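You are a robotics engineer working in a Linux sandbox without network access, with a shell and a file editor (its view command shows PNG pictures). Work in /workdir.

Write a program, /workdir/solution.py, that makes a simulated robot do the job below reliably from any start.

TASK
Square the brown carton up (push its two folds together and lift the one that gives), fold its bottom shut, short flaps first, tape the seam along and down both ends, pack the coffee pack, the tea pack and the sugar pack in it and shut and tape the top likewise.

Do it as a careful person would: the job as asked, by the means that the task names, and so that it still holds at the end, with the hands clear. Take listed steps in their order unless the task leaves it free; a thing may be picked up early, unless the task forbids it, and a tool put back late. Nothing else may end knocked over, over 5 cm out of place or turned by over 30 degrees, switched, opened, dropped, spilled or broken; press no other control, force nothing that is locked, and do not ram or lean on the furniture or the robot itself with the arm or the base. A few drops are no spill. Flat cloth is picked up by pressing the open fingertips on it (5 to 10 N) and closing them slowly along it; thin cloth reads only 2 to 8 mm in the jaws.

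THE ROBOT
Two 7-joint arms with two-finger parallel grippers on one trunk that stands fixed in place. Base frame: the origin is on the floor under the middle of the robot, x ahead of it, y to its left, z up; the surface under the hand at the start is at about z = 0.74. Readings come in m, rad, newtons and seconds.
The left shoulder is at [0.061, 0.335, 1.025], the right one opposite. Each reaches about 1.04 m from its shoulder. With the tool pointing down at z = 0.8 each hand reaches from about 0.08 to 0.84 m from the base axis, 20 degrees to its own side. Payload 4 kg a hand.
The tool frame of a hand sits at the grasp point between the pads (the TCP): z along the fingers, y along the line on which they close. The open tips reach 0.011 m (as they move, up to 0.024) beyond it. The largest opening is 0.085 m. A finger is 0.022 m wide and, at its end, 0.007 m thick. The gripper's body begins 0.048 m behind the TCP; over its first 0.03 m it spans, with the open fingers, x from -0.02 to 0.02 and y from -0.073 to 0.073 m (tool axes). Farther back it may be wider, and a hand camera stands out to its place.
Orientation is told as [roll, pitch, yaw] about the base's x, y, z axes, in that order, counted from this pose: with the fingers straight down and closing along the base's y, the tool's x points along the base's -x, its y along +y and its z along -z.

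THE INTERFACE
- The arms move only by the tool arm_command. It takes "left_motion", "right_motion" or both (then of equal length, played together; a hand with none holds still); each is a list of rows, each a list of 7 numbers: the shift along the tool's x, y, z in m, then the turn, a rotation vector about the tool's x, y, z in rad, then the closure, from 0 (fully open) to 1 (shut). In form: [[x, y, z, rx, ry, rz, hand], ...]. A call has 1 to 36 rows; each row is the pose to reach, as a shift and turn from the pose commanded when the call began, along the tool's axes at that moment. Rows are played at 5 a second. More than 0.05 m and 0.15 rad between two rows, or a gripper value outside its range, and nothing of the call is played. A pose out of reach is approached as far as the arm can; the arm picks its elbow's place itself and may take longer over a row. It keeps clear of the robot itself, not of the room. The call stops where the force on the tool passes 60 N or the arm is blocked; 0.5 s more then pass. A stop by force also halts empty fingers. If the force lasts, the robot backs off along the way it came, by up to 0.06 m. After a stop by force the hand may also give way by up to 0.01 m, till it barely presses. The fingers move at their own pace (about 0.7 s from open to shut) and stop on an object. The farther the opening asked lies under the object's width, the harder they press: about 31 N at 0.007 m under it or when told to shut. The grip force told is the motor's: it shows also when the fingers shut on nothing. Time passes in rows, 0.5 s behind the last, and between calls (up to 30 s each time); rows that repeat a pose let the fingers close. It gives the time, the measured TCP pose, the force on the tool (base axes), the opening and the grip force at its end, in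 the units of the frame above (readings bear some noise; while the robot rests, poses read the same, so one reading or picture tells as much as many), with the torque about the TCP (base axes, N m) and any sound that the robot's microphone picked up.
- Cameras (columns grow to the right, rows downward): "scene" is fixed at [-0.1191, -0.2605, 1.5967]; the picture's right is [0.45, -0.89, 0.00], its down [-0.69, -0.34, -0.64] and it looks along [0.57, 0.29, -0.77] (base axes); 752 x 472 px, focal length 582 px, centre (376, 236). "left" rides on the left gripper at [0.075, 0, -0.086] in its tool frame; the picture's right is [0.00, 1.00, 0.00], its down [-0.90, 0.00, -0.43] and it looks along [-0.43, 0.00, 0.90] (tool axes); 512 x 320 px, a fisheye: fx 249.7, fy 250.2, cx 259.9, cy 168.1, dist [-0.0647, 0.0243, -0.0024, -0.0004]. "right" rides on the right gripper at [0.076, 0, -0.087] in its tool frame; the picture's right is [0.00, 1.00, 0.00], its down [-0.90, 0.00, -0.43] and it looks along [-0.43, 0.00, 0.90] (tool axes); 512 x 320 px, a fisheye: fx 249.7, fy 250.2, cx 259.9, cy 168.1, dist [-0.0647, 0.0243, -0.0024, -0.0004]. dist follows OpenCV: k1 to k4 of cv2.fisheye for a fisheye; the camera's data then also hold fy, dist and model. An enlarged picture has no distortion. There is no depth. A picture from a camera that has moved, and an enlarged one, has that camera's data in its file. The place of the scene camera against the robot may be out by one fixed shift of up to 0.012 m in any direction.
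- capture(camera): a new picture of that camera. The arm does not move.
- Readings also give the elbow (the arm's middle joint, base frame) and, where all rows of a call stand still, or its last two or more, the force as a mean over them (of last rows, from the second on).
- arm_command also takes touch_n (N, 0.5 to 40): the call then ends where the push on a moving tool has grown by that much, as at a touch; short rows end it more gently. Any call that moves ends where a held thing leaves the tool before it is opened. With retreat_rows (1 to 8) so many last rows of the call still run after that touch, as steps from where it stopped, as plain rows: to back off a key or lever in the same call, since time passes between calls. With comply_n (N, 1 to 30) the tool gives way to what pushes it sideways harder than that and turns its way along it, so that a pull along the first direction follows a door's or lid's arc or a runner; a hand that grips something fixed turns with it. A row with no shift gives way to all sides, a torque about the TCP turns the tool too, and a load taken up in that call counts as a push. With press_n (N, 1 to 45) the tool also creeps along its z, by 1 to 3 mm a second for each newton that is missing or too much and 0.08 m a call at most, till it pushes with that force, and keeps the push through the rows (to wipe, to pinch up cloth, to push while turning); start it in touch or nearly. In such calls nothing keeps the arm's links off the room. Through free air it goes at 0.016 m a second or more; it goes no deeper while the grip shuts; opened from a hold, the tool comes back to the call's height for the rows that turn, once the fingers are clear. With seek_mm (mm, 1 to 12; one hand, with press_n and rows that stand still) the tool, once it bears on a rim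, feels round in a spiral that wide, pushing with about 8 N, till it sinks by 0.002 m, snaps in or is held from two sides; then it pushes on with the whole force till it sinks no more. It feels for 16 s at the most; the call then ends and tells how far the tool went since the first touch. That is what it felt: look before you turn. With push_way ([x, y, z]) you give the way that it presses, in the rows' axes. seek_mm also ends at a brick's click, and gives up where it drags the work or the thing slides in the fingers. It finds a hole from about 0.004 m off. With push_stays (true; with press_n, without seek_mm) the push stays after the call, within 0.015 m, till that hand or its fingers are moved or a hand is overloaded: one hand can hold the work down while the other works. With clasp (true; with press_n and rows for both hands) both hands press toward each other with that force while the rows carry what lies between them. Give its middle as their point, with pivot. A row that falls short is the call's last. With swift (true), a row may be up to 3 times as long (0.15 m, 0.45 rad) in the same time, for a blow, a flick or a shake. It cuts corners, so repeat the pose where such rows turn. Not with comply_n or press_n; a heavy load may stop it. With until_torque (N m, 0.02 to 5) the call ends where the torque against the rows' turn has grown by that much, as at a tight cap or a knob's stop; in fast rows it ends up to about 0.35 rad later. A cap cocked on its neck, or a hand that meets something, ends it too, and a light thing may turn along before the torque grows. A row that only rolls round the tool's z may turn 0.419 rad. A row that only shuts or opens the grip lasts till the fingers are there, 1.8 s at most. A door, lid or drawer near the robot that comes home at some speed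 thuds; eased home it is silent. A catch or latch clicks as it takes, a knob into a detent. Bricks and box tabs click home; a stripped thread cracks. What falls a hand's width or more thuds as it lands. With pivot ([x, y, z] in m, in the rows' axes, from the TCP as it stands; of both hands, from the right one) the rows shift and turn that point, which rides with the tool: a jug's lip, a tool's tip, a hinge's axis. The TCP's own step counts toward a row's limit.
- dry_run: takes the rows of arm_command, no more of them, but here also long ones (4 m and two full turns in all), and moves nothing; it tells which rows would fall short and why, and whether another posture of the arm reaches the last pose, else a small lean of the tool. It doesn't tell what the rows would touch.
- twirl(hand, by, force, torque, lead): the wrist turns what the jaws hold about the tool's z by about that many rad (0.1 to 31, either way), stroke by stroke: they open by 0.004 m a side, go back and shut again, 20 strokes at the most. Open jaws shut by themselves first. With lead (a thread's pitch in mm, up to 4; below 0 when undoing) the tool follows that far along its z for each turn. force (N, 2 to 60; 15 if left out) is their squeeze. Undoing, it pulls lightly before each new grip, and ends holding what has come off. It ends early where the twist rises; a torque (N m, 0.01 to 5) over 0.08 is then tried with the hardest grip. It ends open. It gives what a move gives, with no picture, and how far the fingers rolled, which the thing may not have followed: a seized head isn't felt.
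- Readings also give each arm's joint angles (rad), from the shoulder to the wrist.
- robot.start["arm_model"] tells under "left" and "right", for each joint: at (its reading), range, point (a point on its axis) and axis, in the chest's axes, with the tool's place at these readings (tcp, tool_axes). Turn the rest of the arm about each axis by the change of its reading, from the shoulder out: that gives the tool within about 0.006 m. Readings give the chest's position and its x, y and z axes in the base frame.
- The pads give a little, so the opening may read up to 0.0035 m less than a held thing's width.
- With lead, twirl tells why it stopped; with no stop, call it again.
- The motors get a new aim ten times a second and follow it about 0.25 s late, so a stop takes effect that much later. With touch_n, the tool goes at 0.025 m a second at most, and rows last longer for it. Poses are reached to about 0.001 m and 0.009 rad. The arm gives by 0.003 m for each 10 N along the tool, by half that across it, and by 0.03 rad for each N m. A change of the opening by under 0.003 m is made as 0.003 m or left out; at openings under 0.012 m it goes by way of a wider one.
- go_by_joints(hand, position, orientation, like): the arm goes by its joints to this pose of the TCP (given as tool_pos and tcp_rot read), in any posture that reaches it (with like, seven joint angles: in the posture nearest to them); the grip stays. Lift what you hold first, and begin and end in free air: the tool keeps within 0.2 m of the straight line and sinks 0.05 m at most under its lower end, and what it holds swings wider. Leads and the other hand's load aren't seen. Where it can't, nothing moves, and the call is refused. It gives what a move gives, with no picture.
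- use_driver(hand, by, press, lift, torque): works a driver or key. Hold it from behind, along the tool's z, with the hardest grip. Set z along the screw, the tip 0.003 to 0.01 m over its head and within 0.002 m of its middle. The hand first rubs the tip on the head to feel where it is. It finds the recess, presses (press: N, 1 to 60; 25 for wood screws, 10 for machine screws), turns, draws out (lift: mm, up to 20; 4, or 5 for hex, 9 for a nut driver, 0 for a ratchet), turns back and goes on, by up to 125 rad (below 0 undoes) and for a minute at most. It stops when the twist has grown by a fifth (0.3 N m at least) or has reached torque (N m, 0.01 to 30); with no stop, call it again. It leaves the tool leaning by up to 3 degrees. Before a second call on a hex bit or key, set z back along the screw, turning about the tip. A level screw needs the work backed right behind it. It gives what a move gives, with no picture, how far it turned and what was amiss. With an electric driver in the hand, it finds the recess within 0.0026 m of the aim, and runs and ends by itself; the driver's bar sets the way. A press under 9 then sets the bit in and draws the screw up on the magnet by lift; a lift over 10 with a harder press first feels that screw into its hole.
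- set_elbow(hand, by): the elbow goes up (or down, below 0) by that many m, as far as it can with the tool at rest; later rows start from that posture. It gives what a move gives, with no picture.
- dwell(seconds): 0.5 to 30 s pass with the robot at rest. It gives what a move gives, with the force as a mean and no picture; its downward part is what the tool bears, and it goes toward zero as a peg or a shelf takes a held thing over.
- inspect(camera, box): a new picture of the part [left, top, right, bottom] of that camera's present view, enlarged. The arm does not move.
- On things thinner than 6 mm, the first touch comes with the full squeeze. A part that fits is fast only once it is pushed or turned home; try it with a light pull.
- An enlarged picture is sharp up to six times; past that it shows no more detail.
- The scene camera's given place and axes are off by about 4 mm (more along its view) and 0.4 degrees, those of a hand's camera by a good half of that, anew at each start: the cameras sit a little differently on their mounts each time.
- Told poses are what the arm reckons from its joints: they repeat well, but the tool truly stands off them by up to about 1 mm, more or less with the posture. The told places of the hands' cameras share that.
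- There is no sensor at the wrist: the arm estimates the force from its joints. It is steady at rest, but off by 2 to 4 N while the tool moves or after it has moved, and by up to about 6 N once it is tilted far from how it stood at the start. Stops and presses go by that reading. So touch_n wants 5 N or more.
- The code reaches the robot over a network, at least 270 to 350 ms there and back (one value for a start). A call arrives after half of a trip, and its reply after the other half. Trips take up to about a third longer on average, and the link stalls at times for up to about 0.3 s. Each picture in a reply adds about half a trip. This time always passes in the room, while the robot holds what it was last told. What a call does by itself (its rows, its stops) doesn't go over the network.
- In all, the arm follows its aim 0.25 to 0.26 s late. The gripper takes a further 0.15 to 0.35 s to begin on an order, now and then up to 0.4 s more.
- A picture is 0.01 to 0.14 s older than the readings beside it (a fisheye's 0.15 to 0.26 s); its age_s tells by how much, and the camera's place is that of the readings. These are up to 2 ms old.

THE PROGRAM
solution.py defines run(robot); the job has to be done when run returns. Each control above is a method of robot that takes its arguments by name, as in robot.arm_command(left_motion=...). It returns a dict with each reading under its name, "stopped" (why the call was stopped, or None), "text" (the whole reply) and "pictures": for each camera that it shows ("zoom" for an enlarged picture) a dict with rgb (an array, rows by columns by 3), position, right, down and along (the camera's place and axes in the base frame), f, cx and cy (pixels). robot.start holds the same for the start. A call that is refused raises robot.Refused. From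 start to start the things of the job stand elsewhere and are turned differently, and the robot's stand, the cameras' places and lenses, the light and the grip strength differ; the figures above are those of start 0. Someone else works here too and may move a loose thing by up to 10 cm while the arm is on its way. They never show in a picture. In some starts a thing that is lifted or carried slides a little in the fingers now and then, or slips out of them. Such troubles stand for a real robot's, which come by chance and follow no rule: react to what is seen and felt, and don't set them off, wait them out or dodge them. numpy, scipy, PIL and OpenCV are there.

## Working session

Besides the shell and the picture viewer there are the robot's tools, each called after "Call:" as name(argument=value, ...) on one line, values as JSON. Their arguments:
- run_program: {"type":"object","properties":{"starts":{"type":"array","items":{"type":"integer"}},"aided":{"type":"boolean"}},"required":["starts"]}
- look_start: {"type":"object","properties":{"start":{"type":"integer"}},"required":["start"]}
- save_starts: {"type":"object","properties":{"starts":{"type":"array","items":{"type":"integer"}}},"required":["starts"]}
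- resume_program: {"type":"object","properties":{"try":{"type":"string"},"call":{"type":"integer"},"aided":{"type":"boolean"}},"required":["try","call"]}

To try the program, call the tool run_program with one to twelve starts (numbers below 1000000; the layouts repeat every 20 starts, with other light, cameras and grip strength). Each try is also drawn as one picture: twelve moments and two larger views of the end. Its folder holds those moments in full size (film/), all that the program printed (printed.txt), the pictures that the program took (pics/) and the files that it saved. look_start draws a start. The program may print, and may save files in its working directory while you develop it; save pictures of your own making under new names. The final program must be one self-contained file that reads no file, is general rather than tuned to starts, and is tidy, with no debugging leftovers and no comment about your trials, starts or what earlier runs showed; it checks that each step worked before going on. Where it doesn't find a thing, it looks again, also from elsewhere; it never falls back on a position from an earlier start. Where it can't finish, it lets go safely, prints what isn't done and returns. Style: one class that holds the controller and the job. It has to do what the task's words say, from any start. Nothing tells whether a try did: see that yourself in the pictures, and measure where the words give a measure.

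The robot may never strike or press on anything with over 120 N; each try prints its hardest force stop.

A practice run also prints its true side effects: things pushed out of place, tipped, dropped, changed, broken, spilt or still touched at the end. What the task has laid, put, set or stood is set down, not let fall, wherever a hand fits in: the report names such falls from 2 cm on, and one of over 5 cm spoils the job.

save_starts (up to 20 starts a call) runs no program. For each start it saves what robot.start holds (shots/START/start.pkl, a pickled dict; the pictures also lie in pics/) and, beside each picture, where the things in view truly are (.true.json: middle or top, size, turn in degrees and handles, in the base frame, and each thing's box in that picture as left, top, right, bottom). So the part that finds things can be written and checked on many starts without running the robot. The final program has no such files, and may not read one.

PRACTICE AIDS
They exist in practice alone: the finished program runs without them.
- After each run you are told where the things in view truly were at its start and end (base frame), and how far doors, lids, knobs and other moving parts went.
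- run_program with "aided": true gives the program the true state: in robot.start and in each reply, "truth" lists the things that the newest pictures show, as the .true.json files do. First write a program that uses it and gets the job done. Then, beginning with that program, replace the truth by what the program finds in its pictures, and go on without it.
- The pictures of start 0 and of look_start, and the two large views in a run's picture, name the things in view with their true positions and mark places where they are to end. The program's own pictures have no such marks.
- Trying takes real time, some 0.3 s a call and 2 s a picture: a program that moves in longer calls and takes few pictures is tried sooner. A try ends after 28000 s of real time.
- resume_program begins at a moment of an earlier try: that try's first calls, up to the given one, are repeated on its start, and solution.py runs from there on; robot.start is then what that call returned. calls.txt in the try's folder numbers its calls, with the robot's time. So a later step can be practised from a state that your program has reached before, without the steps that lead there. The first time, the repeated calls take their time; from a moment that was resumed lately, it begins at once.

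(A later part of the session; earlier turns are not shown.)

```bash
        self.room = cv2.morphologyEx(stone.astype(np.uint8), cv2.MORPH_CLOSE, np.ones((7, 7), np.uint8)).astype(bool) & self.bench
        self.tall = ~self.room & (GRID[..., 0] > edge + 0.25) & (GRID[..., 1] < columns.max() - 0.03)

    # ---- making room

    def choose_spot(self):
        """Choose where the carton will stand: within reach of both arms, clear of the edge, the gun and what stands behind."""
        beside_gun = GRID[self.footprint("gun")][:, 1].max() + 0.3
        x = max(0.45, GRID[self.bench][:, 0].min() + 0.125)
        for _ in range(2):
            y = max(beside_gun, 0.383 - np.sqrt(0.655 ** 2 - (x - 0.06) ** 2))
            behind = GRID[self.tall & (abs(GRID[..., 1] - y + 0.05) < 0.15)][:, 0].min(initial=1.0)
            x = max(min(x, behind - 0.22), 0.39)
        self.spot = vec(x, y, TABLE)

    def flat_goal(self):
        return vec(self.spot[0], self.spot[1] - 0.07, 0)

    def plan_slide(self):
        """Places through which the flat carton gets to the work spot without touching the gun or what stands behind."""
        start, goal = self.places["flat carton"], self.flat_goal()
        gap = distance_to(self.tall | self.footprint("gun"))
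        rim, edge = block(0.242, 0.342, 0, 0.02)[:, 0], GRID[self.bench][:, 0].min()
        paths = []
        for dx, dy, share in np.mgrid[-3:4, -3:4, 0:3].reshape(3, -1).T:
            via = vec(*(start + goal)[:2] / 2 + 0.025 * vec(dx, dy), start[2] * share / 2)
            paths.append(np.vstack([np.linspace(start, via, 7), np.linspace(via, goal, 7)[1:]]))

        def cost(path):
            near = np.maximum(0, 0.02 - lookup(gap, [on_table(place, rim) for place in path]))
            steps = np.diff(path, axis=0) * vec(1, 1, 0.15)
            return (300 * (near.max(1) ** 2).sum() + np.linalg.norm(steps, axis=1).sum()
                    + np.maximum(0, edge + 0.11 - path[:, 0]).sum())
        self.slide_path = min(paths, key=cost)

    def trouble(self, name):
        """For each cell of the map, how badly a pack would stand there: above zero where it must not."""
        ahead, beside = GRID[..., 0] - self.spot[0], GRID[..., 1] - self.spot[1]
        needed = ((abs(ahead) < 0.12) & (beside < 0.14)) | (beside < 0.04)
        for place in self.slide_path:
            needed |= patch(place, (-0.121, -0.171), (0.121, 0.171))
        reach = np.linalg.norm(self.from_shoulder("left", GRID), axis=2)
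        lacks = [0.06 - distance_to(needed), reach - 0.68, 0.2 - reach]
        lacks += [0.105 - np.linalg.norm(GRID - on_table(self.places[other]), axis=2) for other in PACKS if other != name]
        return np.max(lacks, 0)

    def finger_room(self, name):
        """How far the other packs are from where the fingers come down beside this one."""
        gap = distance_to(np.any([self.footprint(other) for other in PACKS if other != name], 0))
        return lookup(gap, on_table(self.places[name], [(0, -0.04, 0), (0, 0.04, 0)])).min()

    def park(self, name):
        """Set a pack down where it is in nobody's way and easy to take again."""
        def target():
            inside = cv2.erode(distance_to(~self.room), np.ones((9, 1), np.uint8))
            cost = (30 * np.maximum(0, self.trouble(name) + 0.01) + 10 * np.maximum(0, 0.035 - inside)
                    + 10 * np.maximum(0, 0.09 - distance_to(self.tall))
                    + 0.1 * np.linalg.norm(GRID - on_table(self.places[name]), axis=2))
            return vec(*GRID.reshape(-1, 3)[cost.argmin(), :2], 0)
        route = self.take(name, lambda: (target(), 0, 0.07, (0, np.pi)))
        self.put(name, route)

    def make_room(self):
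        """Choose the work spot and move the packs that are in the way."""
        self.choose_spot()
        self.plan_slide()
        self.stand_aside("right")
        for _ in range(6):
            astray = [name for name in PACKS if lookup(self.trouble(name), self.places[name]) > 0]
            if not astray:
                return
            self.persist(self.park, max(astray, key=self.finger_room))

    # ---- the packs

    def persist(self, step, name):
        """Do a step with a pack, and again if it slips out of the hand."""
        for _ in range(4):
            try:
                return step(name)
            except Slipped:
                print(f"The {name} slipped out of the hand; looking for it.")
                self.jaws("left", 0.085)
                self.search(name)
        raise Failed(f"the {name} keeps slipping")

    def pack_route(self, name, target, floor, air, turns):
        """Poses of the left hand: over a pack, gripping it, on the way at height `air`, and setting it down."""
        place = self.places[name]
        a, b = on_table(place, 0.035 * Z), on_table(target, (floor + 0.035) * Z)
        lean = self.lean_to_reach("left", a)
        tall = distance_to(self.tall | ("carton" in self.places and patch(self.places["carton"], (-LONG, -SHORT), (LONG, SHORT))))
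        routes = []
        for facing in (place[2], place[2] + np.pi):
            first = lean @ axes(-Z, heading(facing))
            pitch = turn(Y, np.arcsin(first[2, 0]))
            cramped = 50 * max(0, 0.04 - lookup(tall, a + 0.08 * heading(facing)))
            for end in turns:
                for swing in (target[2] + end - facing) % (2 * np.pi) - vec(0, 2 * np.pi):
                    way = [(vec(*(a + s * (b - a))[:2], a[2] + air), axes(-Z, heading(facing + s * swing)) @ pitch)
                           for s in (0.25, 0.5, 0.75, 1)]
                    route = [(a - 0.13 * first[:, 2], first), (a, first), (a + air * Z, first), *way, (b, way[-1][1])]
                    if abs(swing) < 1.5 * np.pi:
                        routes.append((self.posture("left", route)[1] + cramped + 0.05 * abs(swing), route))
        return min(routes, key=lambda r: r[0])[1]

    def take(self, name, errand):
        """Grip a pack where a close look shows it; give the rest of the route for the errand."""
        width = PACKS[name][1][1]
        for _ in range(6):
            expected, route = self.places[name], self.pack_route(name, *errand())
            self.approach({"left": [route[0] + (width + 0.02,), *route[1:]]})
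            if not self.find(name, [self.look("left")]):
                self.search(name)
                continue
            off, skew = self.places[name][:2] - expected[:2], wrap(self.places[name][2] - expected[2])
            if np.linalg.norm(off) > 0.015 or abs(skew) > 0.15:
                continue
            route[1:3] = [(p + vec(*off, 0), turn(Z, skew) @ R) for p, R in route[1:3]]
            self.move("left", moved(route[1], 0.04 * Z))
            if not self.move("left", route[1], touch_n=12) and self.grip("left", width):
                return route[2:]
            self.release("left", width + 0.02)
            self.shift("left", 0.06 * Z)
        raise Failed(f"the {name} could not be gripped")

    def put(self, name, route):
        """Carry the held pack along a route and let go once it stands at its end."""
        p, R = route[-1]
        self.move("left", *route[:-1], speed=0.15)
        self.move("left", moved(route[-1], 0.02 * Z), speed=0.08)
        touched = self.move("left", moved(route[-1], -0.015 * Z), touch_n=6)
        if not touched or self.p["left"][2] > p[2] + 0.015:
            raise Failed(f"the {name} did not come to stand")
        self.release("left", PACKS[name][1][1] + 0.01)
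        self.move("left", (vec(p[0], p[1], route[-2][0][2]), R), speed=0.1)
        self.places[name] = vec(p[0], p[1], wrap(np.arctan2(R[1, 0], R[0, 0])))

    def stow(self, name):
        """Lay a pack in the open carton: two end to end on its floor, the third across their joint."""
        along, floor, camera = {"coffee": (0.048, 0, np.pi), "tea": (-0.051, 0, 0), "sugar": (0, 0.04, 0)}[name]
        if np.linalg.norm(self.from_shoulder("left", on_table(self.places[name]))) > 0.69:
            self.park(name)
        carton = self.places["carton"]
        target = vec(*on_table(carton, along * X)[:2], carton[2])
        self.put(name, self.take(name, lambda: (target, 2 * BOARD + floor, 0.2, (camera,))))
        view, outline = self.look("left"), block(*PACKS[name][1])
        outline[:, 0, 2] += 2 * BOARD + floor
        if fit([view], [tint(view, PACKS[name][0], 0.025)], outline, target, 0.012, 0.1)[1] < 0.25:
            raise Failed(f"the {name} is not to be seen in the carton")

    def fill(self):
        self.places["carton"] = self.settle(TOP_RIM, np.pi / 2)
        self.stand_aside("right")
        for name in PACKS:
            self.persist(self.stow, name)

    # ---- the carton

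    def slide_flat(self):
        """Press the flat carton with both hands and slide it along the planned path."""
        def pressing(hand, height, path):
            points = [on_table(place, vec(0, 0.11 * SIDE[hand], height)) for place in path]
            farthest = max(points, key=lambda p: np.linalg.norm(self.from_shoulder(hand, p)))
            R = self.lean_to_reach(hand, farthest) @ axes(-Z, SIDE[hand] * Y)
            return [tip_at(point, R, 0.0) for point in points]
        path = self.slide_path
        self.approach({h: pressing(h, 0.08, path[:1]) + pressing(h, 0, path) for h in HANDS})
        self.both(lambda h: pressing(h, 0.025, path)[:1])
        height = {}
        for hand in HANDS:
            if not self.move(hand, pressing(hand, -0.003, path)[0], speed=0.01, touch_n=7):
                raise Failed("the hands found no carton to press on")
            height[hand] = self.p[hand][2] - pressing(hand, 0, path)[0][0][2] - 0.0025
        self.both(lambda h: pressing(h, height[h], path), speed=0.05)
        self.spread(0, 0.04)

    def line_up(self):
        """Bring the flat carton to the work spot, its folds to the left and right."""
        for _ in range(5):
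            if not self.find("flat carton", self.look_at(self.places["flat carton"])):
                self.search("flat carton")
            place = self.places["flat carton"]
            if (abs(place - self.flat_goal()) < (0.012, 0.012, 0.035)).all():
                return place
            self.plan_slide()
            self.slide_flat()
        raise Failed("the flat carton could not be slid to a free spot")

    def open_out(self, flat, higher):
        """Push the folds together, lift the right one and bend the carton past square; tell if it opened."""
        left_fold = vec(flat[0], flat[1] + 0.17, TABLE)
        hinge = left_fold - 0.2 * Y + BOARD * Z

        def pose(hand, angle, inward=0.0, up=0.0):
            if hand == "left":
                lean = np.interp(angle, [40, 105], [7, 32])
                height = 0.0006 + 0.022 * np.sin(rad(lean))
                off = BOARD * np.sin(rad(min(angle, 90))) + (height - BOARD) * np.tan(rad(max(angle - 90, 0)))
                point = left_fold + off * Y + height * Z
            else:
                lean = np.interp(angle, [50, 90], [20, 0])
                lower = np.interp(angle, [6, 12, 30, 60, 80, 100], [0, 0.001, 0.002, 0.003, 0.004, 0.005])
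                point = hinge + 0.14 * vec(0, -np.cos(rad(angle)), np.sin(rad(angle))) + (0.0005 - lower) * Z
            out = SIDE[hand] * Y
            return tip_at(point - inward * out + (up + level[hand]) * Z, leaning(out, lean, out), 0.05, -1)

        level = dict.fromkeys(HANDS, 0.0)
        self.approach({h: [pose(h, 2, -0.016, 0.08), pose(h, 2), pose(h, 90)] for h in HANDS})
        self.both(lambda h: [pose(h, 2, -0.016, 0.012)], speed=0.1)
        for hand, above_table in zip(HANDS, (0.0006, 0.0014)):
            if not self.move(hand, pose(hand, 2, -0.016, -0.008), speed=0.01, touch_n=6):
                raise Failed("the fingers found no table beside the carton")
            level[hand] = self.p[hand][2] + above_table - pose(hand, 2)[0][2]
            self.move(hand, pose(hand, 2, -0.016, 0.001))
        level["right"] += higher
        if max(level.values()) < 0.005:
            self.both(lambda h: [pose(h, *step) for step in ((2, -0.008), (2, 0.005), (6, 0.007), (6, 0.016))], speed=0.02)
            self.both(lambda h: [pose(h, *step) for step in ((12, 0.016), (20, 0.01), (30, 0.007), (40, 0.006))], speed=0.03)
            self.call("dwell", seconds=0.5)
        if max(level.values()) >= 0.005 or self.force("left")[1] - self.force("right")[1] > 20:
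            self.spread(0.025, 0, speed=0.03)
            return False
        self.both(lambda h: [pose(h, a, np.interp(a, [50, 100], [0.005, 0.002])) for a in (*range(50, 101, 10), 105)], speed=0.04)
        self.move("left", pose("left", 105, -0.012, 0.002), speed=0.015)
        self.move("left", pose("left", 105, -0.05, 0.04), pose("left", 105, -0.14, 0.08))
        self.move("right", *(pose("right", a, 0, 0.001) for a in (*range(110, 136, 5), 137)), speed=0.04)
        self.call("dwell", seconds=3)
        self.move("right", *(pose("right", a, 0, 0.002) for a in range(135, 89, -5)), speed=0.04)
        self.shift("right", vec(0, -0.03, 0.03), speed=0.05)
        return True

    def square_up(self):
        """Open the flat carton to a square tube and stand that on its top flaps."""
        if not any(self.open_out(self.line_up(), higher) for higher in (0, 0.001, -0.0007, 0.002)):
            raise Failed("the carton's folds did not give")
        self.slide_path = []
        tube = block(0.241, 2 * LONG + BOARD, 2 * SHORT + BOARD)
        self.roll_over(self.find_carton(tube, 0)[0], 0.0735, 0.1225, 30, 120)

    def roll_over(self, place, start, end, roll_from, roll_to):
        """Clasp the end walls at height `start`, turn the carton about the line between the hands and set it on the spot."""
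        squeeze, air = -0.0075, 0.17
        here, there = vec(place[0], place[1], wrap(place[2], np.pi / 2)), vec(*self.spot[:2], 0)

        def pose(hand, where, height, roll, tilt, gap):
            out = SIDE[hand] * Y
            level = turn(Y, rad(roll)) @ axes(-out, Z)
            upper = np.sign(level[2, 0])
            edge = on_table(where, (LONG + gap) * out + height * Z + 0.011 * upper * level[:, 0])
            return tip_at(edge, turn(Z, where[2]) @ level @ turn(Y, -upper * rad(tilt)), 0.045, upper)

        def turning(hand):
            return [pose(hand, there, air, roll, 0, squeeze) for roll in np.linspace(roll_from, roll_to, 13)]

        self.approach({h: [pose(h, here, start + 0.13, roll_from, 30, 0.06), pose(h, here, start, roll_from, 30, 0),
                           *turning(h), pose(h, there, end, roll_to, 30, 0)] for h in HANDS})
        self.both(lambda h: [pose(h, here, start, roll_from, 30, 0.025)])
        self.clasp(lambda h: [pose(h, here, start, roll_from, 30, squeeze)], Y, 8)
        self.both(lambda h: [pose(h, here, start + 0.04, roll_from, 30, squeeze), pose(h, here, air, roll_from, 15, squeeze),
                             pose(h, there, air, roll_from, 0, squeeze)], speed=0.1, spin=0.4)
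        self.both(turning, spin=0.5)
        self.both(lambda h: [pose(h, there, air, roll_to, 15, squeeze), pose(h, there, end + 0.02, roll_to, 30, squeeze)],
                  speed=0.1, spin=0.4)
        self.both(lambda h: [pose(h, there, end, roll_to, 30, squeeze), pose(h, there, end, roll_to, 30, 0.01)], speed=0.04)
        self.clasping = False
        self.both(lambda h: [pose(h, there, end, roll_to, 30, 0.04), pose(h, there, end + 0.15, roll_to, 30, 0.08)])

    def clasp(self, poses, line, least):
        self.both(poses, speed=0.04)
        self.clasping = True
        if (self.force("left") - self.force("right")) @ line < 2 * least:
            raise Failed("the carton is not between the hands")

    def swivel(self, place, rim, yaw):
        """Clasp the standing carton from left and right and slide it to the work spot, turned to this yaw."""
        skew = wrap(place[2], np.pi / 2)
        half = LONG if abs(np.sin(place[2])) > 0.7 else SHORT
        here, there = vec(place[0], place[1], skew), vec(*self.spot[:2], skew + yaw - place[2])

        def pose(hand, share, gap, up=0.0):
            where = here + share * (there - here)
            out = SIDE[hand] * turn(Z, where[2]) @ Y
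            return tip_at(on_table(where) + (half + gap) * out + (rim - 0.03 + up) * Z, leaning(out, 4, -out), 0.06, 1)

        def arc(hand):
            return [pose(hand, share, -0.003) for share in np.linspace(0, 1, 10)]

        self.approach({h: [pose(h, 0, 0.025, 0.13), *arc(h)] for h in HANDS})
        self.both(lambda h: [pose(h, 0, 0.025)])
        self.clasp(lambda h: arc(h)[:1], turn(Z, skew) @ Y, 3)
        self.both(arc, speed=0.08, spin=0.4)
        self.both(lambda h: [pose(h, 1, 0.012)], speed=0.04)
        self.clasping = False
        self.both(lambda h: [pose(h, 1, 0.012, 0.05), pose(h, 0.83, 0.04, 0.09), pose(h, 0.55, 0.06, 0.13),
                             pose(h, 0.28, 0.06, 0.13), pose(h, 0, 0.06, 0.13)])

    def settle(self, rim, yaw):
        """The place of the standing carton, once it is at the work spot with its seam at this yaw."""
        for _ in range(3):
            place, self.views = self.find_carton(walls_outline(rim), yaw)
            if (abs(place - vec(*self.spot[:2], yaw)) < (0.015, 0.015, 0.05)).all():
                return place
            self.swivel(place, rim, yaw)
        raise Failed("the carton does not stay at the work spot")

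    def quarter_turn(self, place, rim):
        yaw = np.pi / 2 * round(place[2] / (np.pi / 2))
        self.swivel(place, rim, yaw + self.sense() * np.pi / 2)
        return self.settle(rim, np.pi / 2 - yaw)

    def sense(self):
        """Which way the carton is turned: the arm on whose side it stands takes the far wall."""
        return 1 if self.spot[1] < 0.03 else -1

    def fold_short(self, place, rim, over):
        """Fold both short flaps in, past shut, and hold them till their creases have set."""
        def pose(hand, angle):
            out, a = SIDE[hand] * heading(place[2]), rad(angle)
            along, face = Z * np.cos(a) - out * np.sin(a), out * np.cos(a) + Z * np.sin(a)
            point = on_table(place) + 0.1 * out + (rim - BOARD) * Z + np.interp(angle, [68, 88], [0.056, 0.042]) * along
            return tip_at(point + BOARD * face, leaning(out, 15, out), 0.0, np.interp(angle, [68, 88], [-1, 1]))

        self.approach({h: [moved(pose(h, -20), 0.06 * Z), pose(h, 90)] for h in HANDS})
        self.both(lambda h: [pose(h, -20)])
        self.both(lambda h: [pose(h, a) for a in (*range(-10, over, 10), over)], speed=0.05)
        self.call("dwell", seconds=6)
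        self.both(lambda h: [pose(h, a) for a in range(over - 10, int(0.6 * over) - 20, -10)], speed=0.05)
        self.spread(0.03, 0.08)

    def short_flaps_down(self, place, rim):
        """Tell by a look straight down whether neither short flap still stands."""
        self.approach({h: [(on_table(place, vec(0.127 * SIDE[h], 0, rim + 0.15)), axes(-Z, -SIDE[h] * Y), 0.085)] for h in HANDS})
        for hand in HANDS:
            view = self.look(hand)
            flap = [[on_table(place, vec(SIDE[hand] * LONG, y, rim + z)) for y in (-0.03, 0, 0.03)] for z in (0.045, 0.06)]
            if sample(view, tint(view, "brown"), np.array(flap)).mean() > 0.7:
                return False
        return True

    def fold_long(self, place, rim, packed):
        """Fold both long flaps shut and hold them till their creases have set."""
        left = heading(place[2] + np.pi / 2)

        def pose(hand, angle, up=0.0):
            out, a = SIDE[hand] * left, rad(angle)
            along, face = Z * np.cos(a) - out * np.sin(a), out * np.cos(a) + Z * np.sin(a)
            point = on_table(place) + 0.07 * out + (rim + up) * Z + np.interp(angle, [58, 72], [0.052, 0.032]) * along
            return tip_at(point + BOARD * face, leaning(out, 25, out), 0.04, np.interp(angle, [58, 72], [-1, 1]))

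        def fold(hand):
            return [*(pose(hand, a) for a in range(-10, 91, 10)), pose(hand, 90, -0.008)]

        def pin(up):
            return tip_at(on_table(place) + 0.026 * left + (rim + up) * Z, leaning(left, 5, left), 0.085)

        routes = {h: [pose(h, -20, 0.06), *fold(h)] for h in HANDS}
        if packed:      # the short flaps could not be bent far, so one hand keeps them down at first
            self.approach(dict(routes, left=[pin(0.11), pin(0), *fold("left")]))
            self.move("left", pin(0.05), pin(0), speed=0.06)
            if self.move("left", pin(-0.03), speed=0.02, touch_n=15):
                self.shift("left", -0.003 * Z, speed=0.02)
            self.move("right", pose("right", -20))
            self.move("right", *fold("right"), speed=0.05)
            self.move("left", pin(0.095), pose("left", -20, 0.05), pose("left", -20), speed=0.1)
            self.move("left", *fold("left"), speed=0.05)
        else:
            self.approach(routes)
            self.both(lambda h: [pose(h, -20)])
            self.both(fold, speed=0.05)
        self.call("dwell", seconds=4)
        shut = all(self.force(hand)[2] < 25 for hand in HANDS)
        self.spread(0.02, 0.05, speed=0.05)
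        if not shut:
            raise Failed("the long flaps do not lie flat")

    def shut(self, rim, packed):
        for _ in range(3):
            place = self.settle(rim, np.pi / 2)
            self.fold_short(place, rim, 108 if packed else 158)
            if self.short_flaps_down(place, rim):
                return self.fold_long(self.quarter_turn(self.settle(rim, np.pi / 2), rim), rim, packed)
        raise Failed("the short flaps do not stay down")

    def turn_upright(self):
        self.roll_over(self.settle(BOTTOM_RIM, np.pi / 2), 0.10, 0.0755, 180, 0)

    # ---- the tape gun

    def gun_grip(self, place):
        return on_table(place, GRIP_FROM_HUB), axes(-Z, heading(place[2]))

    def hub_in_hand(self):
        """Where the hub of the held gun is, in the axes of the hand."""
        view, (p, R), step = self.look("right"), self.measured("right"), 0.0005
        plane = HUB + step * np.dstack([*np.mgrid[-100:100, -100:100], np.zeros((200, 200))])
        red = (sample(view, tint(view, "red"), p + plane @ R.T) > 0.5).astype(np.uint8)
        rims = cv2.findContours(cv2.morphologyEx(red, cv2.MORPH_OPEN, np.ones((5, 5), np.uint8)),
                                cv2.RETR_EXTERNAL, cv2.CHAIN_APPROX_NONE)[0]
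        if not rims:
            return np.full(3, np.inf)
        (column, row), radius = cv2.minEnclosingCircle(max(rims, key=cv2.contourArea))
        camera = (view["position"] - p) @ R
        return camera + (plane[0, 0] + step * vec(row, column, 0) - camera) * HUB_RADIUS / (radius * step)

    def seated(self, pose):
        """The hand's pose that puts the gun where it would be at this pose had it not slid in the jaws."""
        pitch = 0.9 * self.slid[2] / HUB[0]
        R = pose[1] @ turn(Y, pitch)
        return pose[0] - (self.slid[0] + pitch * HUB[2]) * R[:, 0], R

    def find_gun(self, then):
        """Bring the right hand over the gun's handle, where a close look shows it."""
        for _ in range(4):
            expected = self.places["gun"]
            grip = self.gun_grip(expected)
            self.approach({"right": [moved(grip, 0.17 * Z) + (0.05,), grip, *then]})
            if not self.find("gun", [self.look("right")]):
                self.search("gun")
            elif np.linalg.norm(self.places["gun"][:2] - expected[:2]) < 0.015:
                return self.gun_grip(self.places["gun"])
        raise Failed("the tape gun could not be reached")

    def tape(self, place, rim):
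        """Lay one strip up the far end wall and along the seam; tell if it ran unbroken."""
        def hold(up):
            return tip_at(on_table(place, vec(-0.06, 0, rim + up)), leaning(-X, 25, X), 0.06, -1)

        def gun(x, up):
            R = turn(Z, place[2]) @ axes(Y, -Z)
            return self.seated((on_table(place, vec(x, 0, rim + up)) - R @ ROLLER, R))

        def roll_to(x):
            ahead = (x - (self.p["right"] + self.R["right"] @ ROLLER - on_table(place)) @ heading(place[2])) * heading(place[2])
            still = [(self.p["right"], self.R["right"])] * 5
            self.move("right", *still, moved(still[0], ahead), speed=0.03, press_n=9, push_way=(-Z @ self.R["right"]).tolist())

        self.slid = np.zeros(3)
        swing = vec(self.spot[0] + 0.05, self.spot[1] - 0.2, TABLE + 0.28)
        upright = [(swing, axes(-Z, X)), (swing, axes(Y, -Z))]
        grip = self.find_gun([*upright, gun(0.135, -0.06), gun(-0.09, 0.01)])
        if self.gun_home is None:
            self.gun_home = self.places["gun"]
        self.approach({"left": [hold(0.1), hold(0)]})
        self.move("left", hold(0.06), hold(-0.0055), speed=0.05)
        if not 3 < self.force("left")[2] < 25:
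            raise Failed("the flaps do not lie flat under the hand")
        self.move("right", moved(grip, 0.04 * Z))
        if self.move("right", grip, touch_n=12) or not self.grip("right", HANDLE_WIDTH):
            raise Slipped("the tape gun was not in the jaws")
        seat = self.hub_in_hand()
        self.move("right", moved(grip, 0.2 * Z), speed=0.1)
        self.move("right", *upright, speed=0.15, spin=0.5)
        p, R = gun(0.135, 0.035)
        self.move("right", (vec(p[0], swing[1], p[2]), R), (p, R), speed=0.15)
        self.slid = np.clip(self.hub_in_hand() - seat, -0.02, 0.02)
        whole = False
        if abs(self.slid).max() < 0.012:
            self.move("right", gun(0.135, 0.035), gun(0.135, -0.062), speed=0.1)
            self.move("right", gun(0.119, -0.062), gun(0.103, -0.052), gun(0.103, -0.042), speed=0.02)
            self.heard = []
            self.move("right", gun(0.103, 0.005), gun(0.102, 0.016), gun(0.092, 0.012), speed=0.02)
            roll_to(0.03)
            self.move("left", hold(0.03), moved(hold(0.12), 0.22 * Y))
            roll_to(-0.088)
            whole = "snap" not in self.heard and self.heard.count("rip") >= 6
            self.shift("right", 0.025 * Z, speed=0.05)
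            self.resync("right")
            p, R = gun(-0.07, 0.12)
            self.move("right", (p, turn(Y, rad(25)) @ R), speed=0.08)     # drawn away and tipped, the tape parts at the blade
        else:
            self.move("left", hold(0.06), moved(hold(0.12), 0.22 * Y))
        self.move("right", (vec(*swing[:2], self.p["right"][2]), upright[1][1]), *upright[::-1], speed=0.15, spin=0.5)
        self.lay_gun_down(seat)
        return whole

    def lay_gun_down(self, seat):
        grip = self.gun_grip(self.gun_home)
        self.move("right", moved(grip, 0.2 * Z), moved(grip, 0.08 * Z), speed=0.15)
        self.slid = np.clip(self.hub_in_hand() - seat, -0.02, 0.02)
        grip = self.seated(grip)
        self.move("right", moved(grip, 0.02 * Z), speed=0.08)
        self.move("right", moved(grip, -0.012 * Z), touch_n=10)
        self.release("right", 0.05)
        self.move("right", moved(grip, 0.1 * Z))
        self.places["gun"] = self.gun_home

    def taped(self, place, rim):
        """Whether tape shows all along the seam, and for each hand whether it does on the end wall that it faces."""
        def redder(view, points):
            across = np.array([0, 0.008, -0.008, 0.045, -0.045, 0.052, -0.052])[:, None] * Y
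            colour = sample(view, view["colour"], on_table(place, np.array(points)[:, None] + across))
            on, beside = (cv2.cvtColor(c.mean(1)[None], cv2.COLOR_RGB2HSV)[0, :, 0] for c in (colour[:, :3], colour[:, 3:]))
            return beside - on
        seam = np.max([redder(view, [vec(x, 0, rim) for x in np.linspace(-0.09, 0.09, 13)]) for view in self.views], 0)
        ends = {view["hand"]: redder(view, [vec(SIDE[view["hand"]] * (LONG + BOARD / 2), 0, rim - down)
                                            for down in (0.012, 0.022, 0.032)]) for view in self.views}
        self.note("taped", np.round(seam), {h: np.round(e) for h, e in ends.items()})
        return seam.min() > 2, {hand: end.min() > 2 for hand, end in ends.items()}

    def seal(self, rim):
        """Tape the seam from each end wall in turn, until it is covered and taped down both."""
        place, whole = self.settle(rim, 0), [False, False]
        leaving = "left" if self.sense() > 0 else "right"
        for attempt in range(6):
            end = attempt % 2
            for _ in range(3):
                try:
                    whole[end] = whole[end] or self.tape(place, rim)
                except Slipped:
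                    print("The tape gun is not in the hand; looking for it.")
                    self.jaws("right", 0.085)
                    self.search("gun")
                if whole[end]:
                    break
                place = self.settle(rim, 0)
            place = self.quarter_turn(self.settle(rim, 0), rim)
            seam, ends = self.taped(place, rim)
            whole[end] = whole[end] and ends[leaving] and seam
            if all(whole) and all(ends.values()):
                return
            place = self.quarter_turn(place, rim)
        raise Failed("the tape does not cover the seam and both ends")

    # ---- the job

    def note(self, *a):
        pass

    def steps(self):
        return [("find the things", self.survey),
                ("make room for the carton", self.make_room),
                ("square the carton up", self.square_up),
                ("fold the bottom shut", lambda: self.shut(BOTTOM_RIM, False)),
                ("tape the bottom", lambda: self.seal(BOTTOM_RIM)),
                ("turn the carton upright", self.turn_upright),
                ("pack the coffee, the tea and the sugar", self.fill),
                ("fold the top shut", lambda: self.shut(TOP_RIM, True)),
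                ("tape the top", lambda: self.seal(TOP_RIM))]

    def let_go(self):
        """Set down whatever the hands hold and take them out of the way."""
        if self.clasping:
            self.spread(0, -0.12, touch_n=8)
            apart = 0.03 * unit(self.p["left"] - self.p["right"])
            self.both(lambda h: [(self.p[h] + SIDE[h] * apart, self.R[h])], speed=0.04)
        for hand in HANDS:
            if self.held[hand]:
                self.shift(hand, (TABLE + 0.02 - self.p[hand][2]) * Z, touch_n=8)
                self.release(hand, self.opening(hand) + 0.012)
        self.rise(*HANDS)

    def run(self):
        steps = self.steps()
        try:
            while steps:
                steps[0][1]()
                print("Done:", steps.pop(0)[0])
        except (Failed, self.robot.Refused) as reason:
            print(f"Stopped, because {reason}. Not done:", "; ".join(name for name, _ in steps))
        try:
            self.let_go()
        except (Failed, self.robot.Refused) as reason:
            print(f"The hands could not be taken clear, because {reason}.")


def run(robot):
    CartonPacker(robot).run()
EOF
cat > src/dev.py <<'EOF'


# ======== development only ========
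import pickle, base64, zlib, sys, time as _time
_fit = fit
FITS = []
def fit(*a):
    r = _fit(*a); FITS.append(round(float(r[1]), 2)); return r

class Dev(CartonPacker):
    def __init__(self, robot):
        if STATE:
            S = pickle.loads(zlib.decompress(base64.b64decode(STATE)))
            robot.start = dict(robot.start, arm_model=S["model"]); robot.start.setdefault("chest position", S["chest"])
        super().__init__(robot)
        self.T, self.shots, self.depth = {}, [], 0
        if STATE: self.__dict__.update(S)
    def note(self, *a):
        print(f"{self.now['time']:.0f}", *a)
    def st(self, hand):
        L = self.now
        return f"{hand[0]}{np.round(L[hand+'_tool_pos'],4).tolist()} F{L[hand+'_force']} w{L[hand+'_gripper_width']}"
    def call(self, control, **args):
        who = [f.f_code.co_name for f in self.frames() if f.f_code.co_name not in ("call", "play", "follow", "move", "both", "shift", "<lambda>", "wrapper", "<listcomp>", "<genexpr>")][0]
        try:
            r = super().call(control, **args)
        except self.robot.Refused as e:
            self.note("REFUSED", who, control, args.get("hand"), str(e)[:200]); raise
        if control == "capture":
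            self.T.update({t["name"].replace("brown carton ", ""): t for t in r.get("truth", [])}); self.lastT = r.get("truth", [])
        else:
            hands = [h for h in HANDS if h + "_motion" in args or args.get("hand") == h] or HANDS
            extra = [l[:150] for l in r["text"].split("\n") if any(k in l for k in ("reach", "heard", "slid", "short"))]
            if r["stopped"]: extra.append("touch" if "as much as was asked" in r["stopped"] else "STOP " + r["stopped"][:110])
            if extra or who not in ("approach", "rise", "jaws", "spread"):
                self.note("  .", who, *[self.st(h) for h in hands], *(["! " + " | ".join(extra)] if extra else []))
        return r
    def frames(self):
        f = sys._getframe(1)
        while f: yield f; f = f.f_back
    def posture(self, hand, poses):
        q, cost = super().posture(hand, poses)
        if cost > 0.9 and sys._getframe(1).f_code.co_name == "approach": self.note("cost", hand, sys._getframe(2).f_code.co_name, np.round(q, 1), round(cost, 2))
        return q, cost
    def look(self, hand):
        v = super().look(hand)
        self.shots.append(dict(time=self.now["time"], view={k: x for k, x in v.items() if k != "colour"}, truth=getattr(self, "lastT", []), cast=self.cast[hand],
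                               who=[f.f_code.co_name for f in self.frames()][1:5]))
        return v
    def carton_truth(self):
        T = self.T; c = T.get("brown carton")
        if not c: return ""
        return f"true {c['centre']} {c['yaw']:.0f} " + " ".join(f"{''.join(w[0] for w in k.split())}={v['now']:.0f}" for k, v in sorted(T.items()) if abs(v.get("now", 0)) > 1.5)
    def find(self, name, views):
        FITS.clear(); ok = super().find(name, views); p = self.places.get(name, np.zeros(3))
        t = self.T.get({"gun": "red tape gun", "flat carton": "brown carton"}.get(name, name + " pack")); e = ""
        if t and ok:
            c, yaw = vec(*t["centre"]), rad(t["yaw"])
            if name == "gun": c = vec(*t["handles"][0]) + turn(Z, yaw) @ vec(0.131, 0.0265, 0)
            if name == "flat carton": c = c + 0.07 * heading(yaw); yaw += np.pi / 2
            e = f"err {np.round((p[:2]-c[:2])*1e3,1).tolist()} {np.degrees(wrap(p[2]-yaw)):.1f}"
        self.note("find", name, ok, np.round(p, 3).tolist(), FITS, e); return ok
    def find_carton(self, outline, yaw):
        FITS.clear()
        try: p, v = super().find_carton(outline, yaw)
        except Failed: self.note("carton?", FITS, self.carton_truth()); raise
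        self.note("carton", np.round(p, 4).tolist(), FITS, self.carton_truth()); return p, v
    def choose_spot(self):
        super().choose_spot(); self.note("spot", np.round(self.spot, 3), "edge", GRID[self.bench][:, 0].min().round(3), "left", GRID[self.bench][:, 1].max().round(3))
    def hub_in_hand(self):
        h = super().hub_in_hand(); self.note("hub", np.round(h * 1e3, 1)); return h
    def stow(self, name):
        try: super().stow(name)
        finally: self.note("stowed", name, FITS[-1:], self.T.get(name + " pack", {}).get("centre"))
    def steps(self):
        def wrap_step(k, step):
            def wrapper():
                S = {n: v for n, v in self.__dict__.items() if n not in ("robot", "now", "shots", "views", "T", "lastT")}
                pickle.dump((self.now["time"], S), open(f"state{k}.pkl", "wb")); self.note("== step", k, f"cpu {_time.process_time():.0f}")
                step()
            return wrapper
        return [(n, wrap_step(k, s)) for k, (n, s) in enumerate(super().steps())][FIRST:LAST]

def run(robot):
    import io, contextlib
    job, out = Dev(robot), io.StringIO()
    try:
        with contextlib.redirect_stdout(out):
            job.run()
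    finally:
        open("log.txt", "w").write(out.getvalue())
        pickle.dump(job.shots, open("shots.pkl", "wb"))
        print("\n".join(l[:200] for l in out.getvalue().split("\n") if l.startswith(("Stopped", "The "))) or "all done")
EOF
cat > mk2.py <<'EOF'
"""mk2.py [run first [last]] | final"""
import sys,glob,pickle,base64,zlib,re
a=sys.argv[1:]; main=open('src/main.py').read()
if a[:1]==['final']:
    open('solution.py','w').write(main); sys.exit()
state=None; first=0; last=None
if a and a[0]!='-':
    d=sorted(glob.glob('runs/'+a[0]+'*'))[0]; first=int(a[1]); t,S=pickle.load(open(f'{d}/state{first}.pkl','rb'))
    state=base64.b64encode(zlib.compress(pickle.dumps(S))).decode()
    L=[l.split() for l in open(d+'/calls.txt') if l[0].isdigit()]
    print('resume',d,min(L,key=lambda l:abs(float(l[1])-t)),t)
if len(a)>2: last=int(a[2])
open('solution.py','w').write(main[:main.index('def run(robot):')]+open('src/dev.py').read()+f'\nSTATE={state!r}\nFIRST,LAST={first},{last}\n')
EOF
python3 mk2.py && python3 -c "import ast;ast.parse(open('/workdir/solution.py').read())"
```

```text
(no output)
```

```bash
cd /workdir; ls; wc -l src/main.py src/dev.py
```

```text
dev
kin.py
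lib.py
mk.sh
mk2.py
off.py
pics
runs
shots
solution.py
src
start0
t
tmp
v.py
 1057 src/main.py
   93 src/dev.py
 1150 total
```

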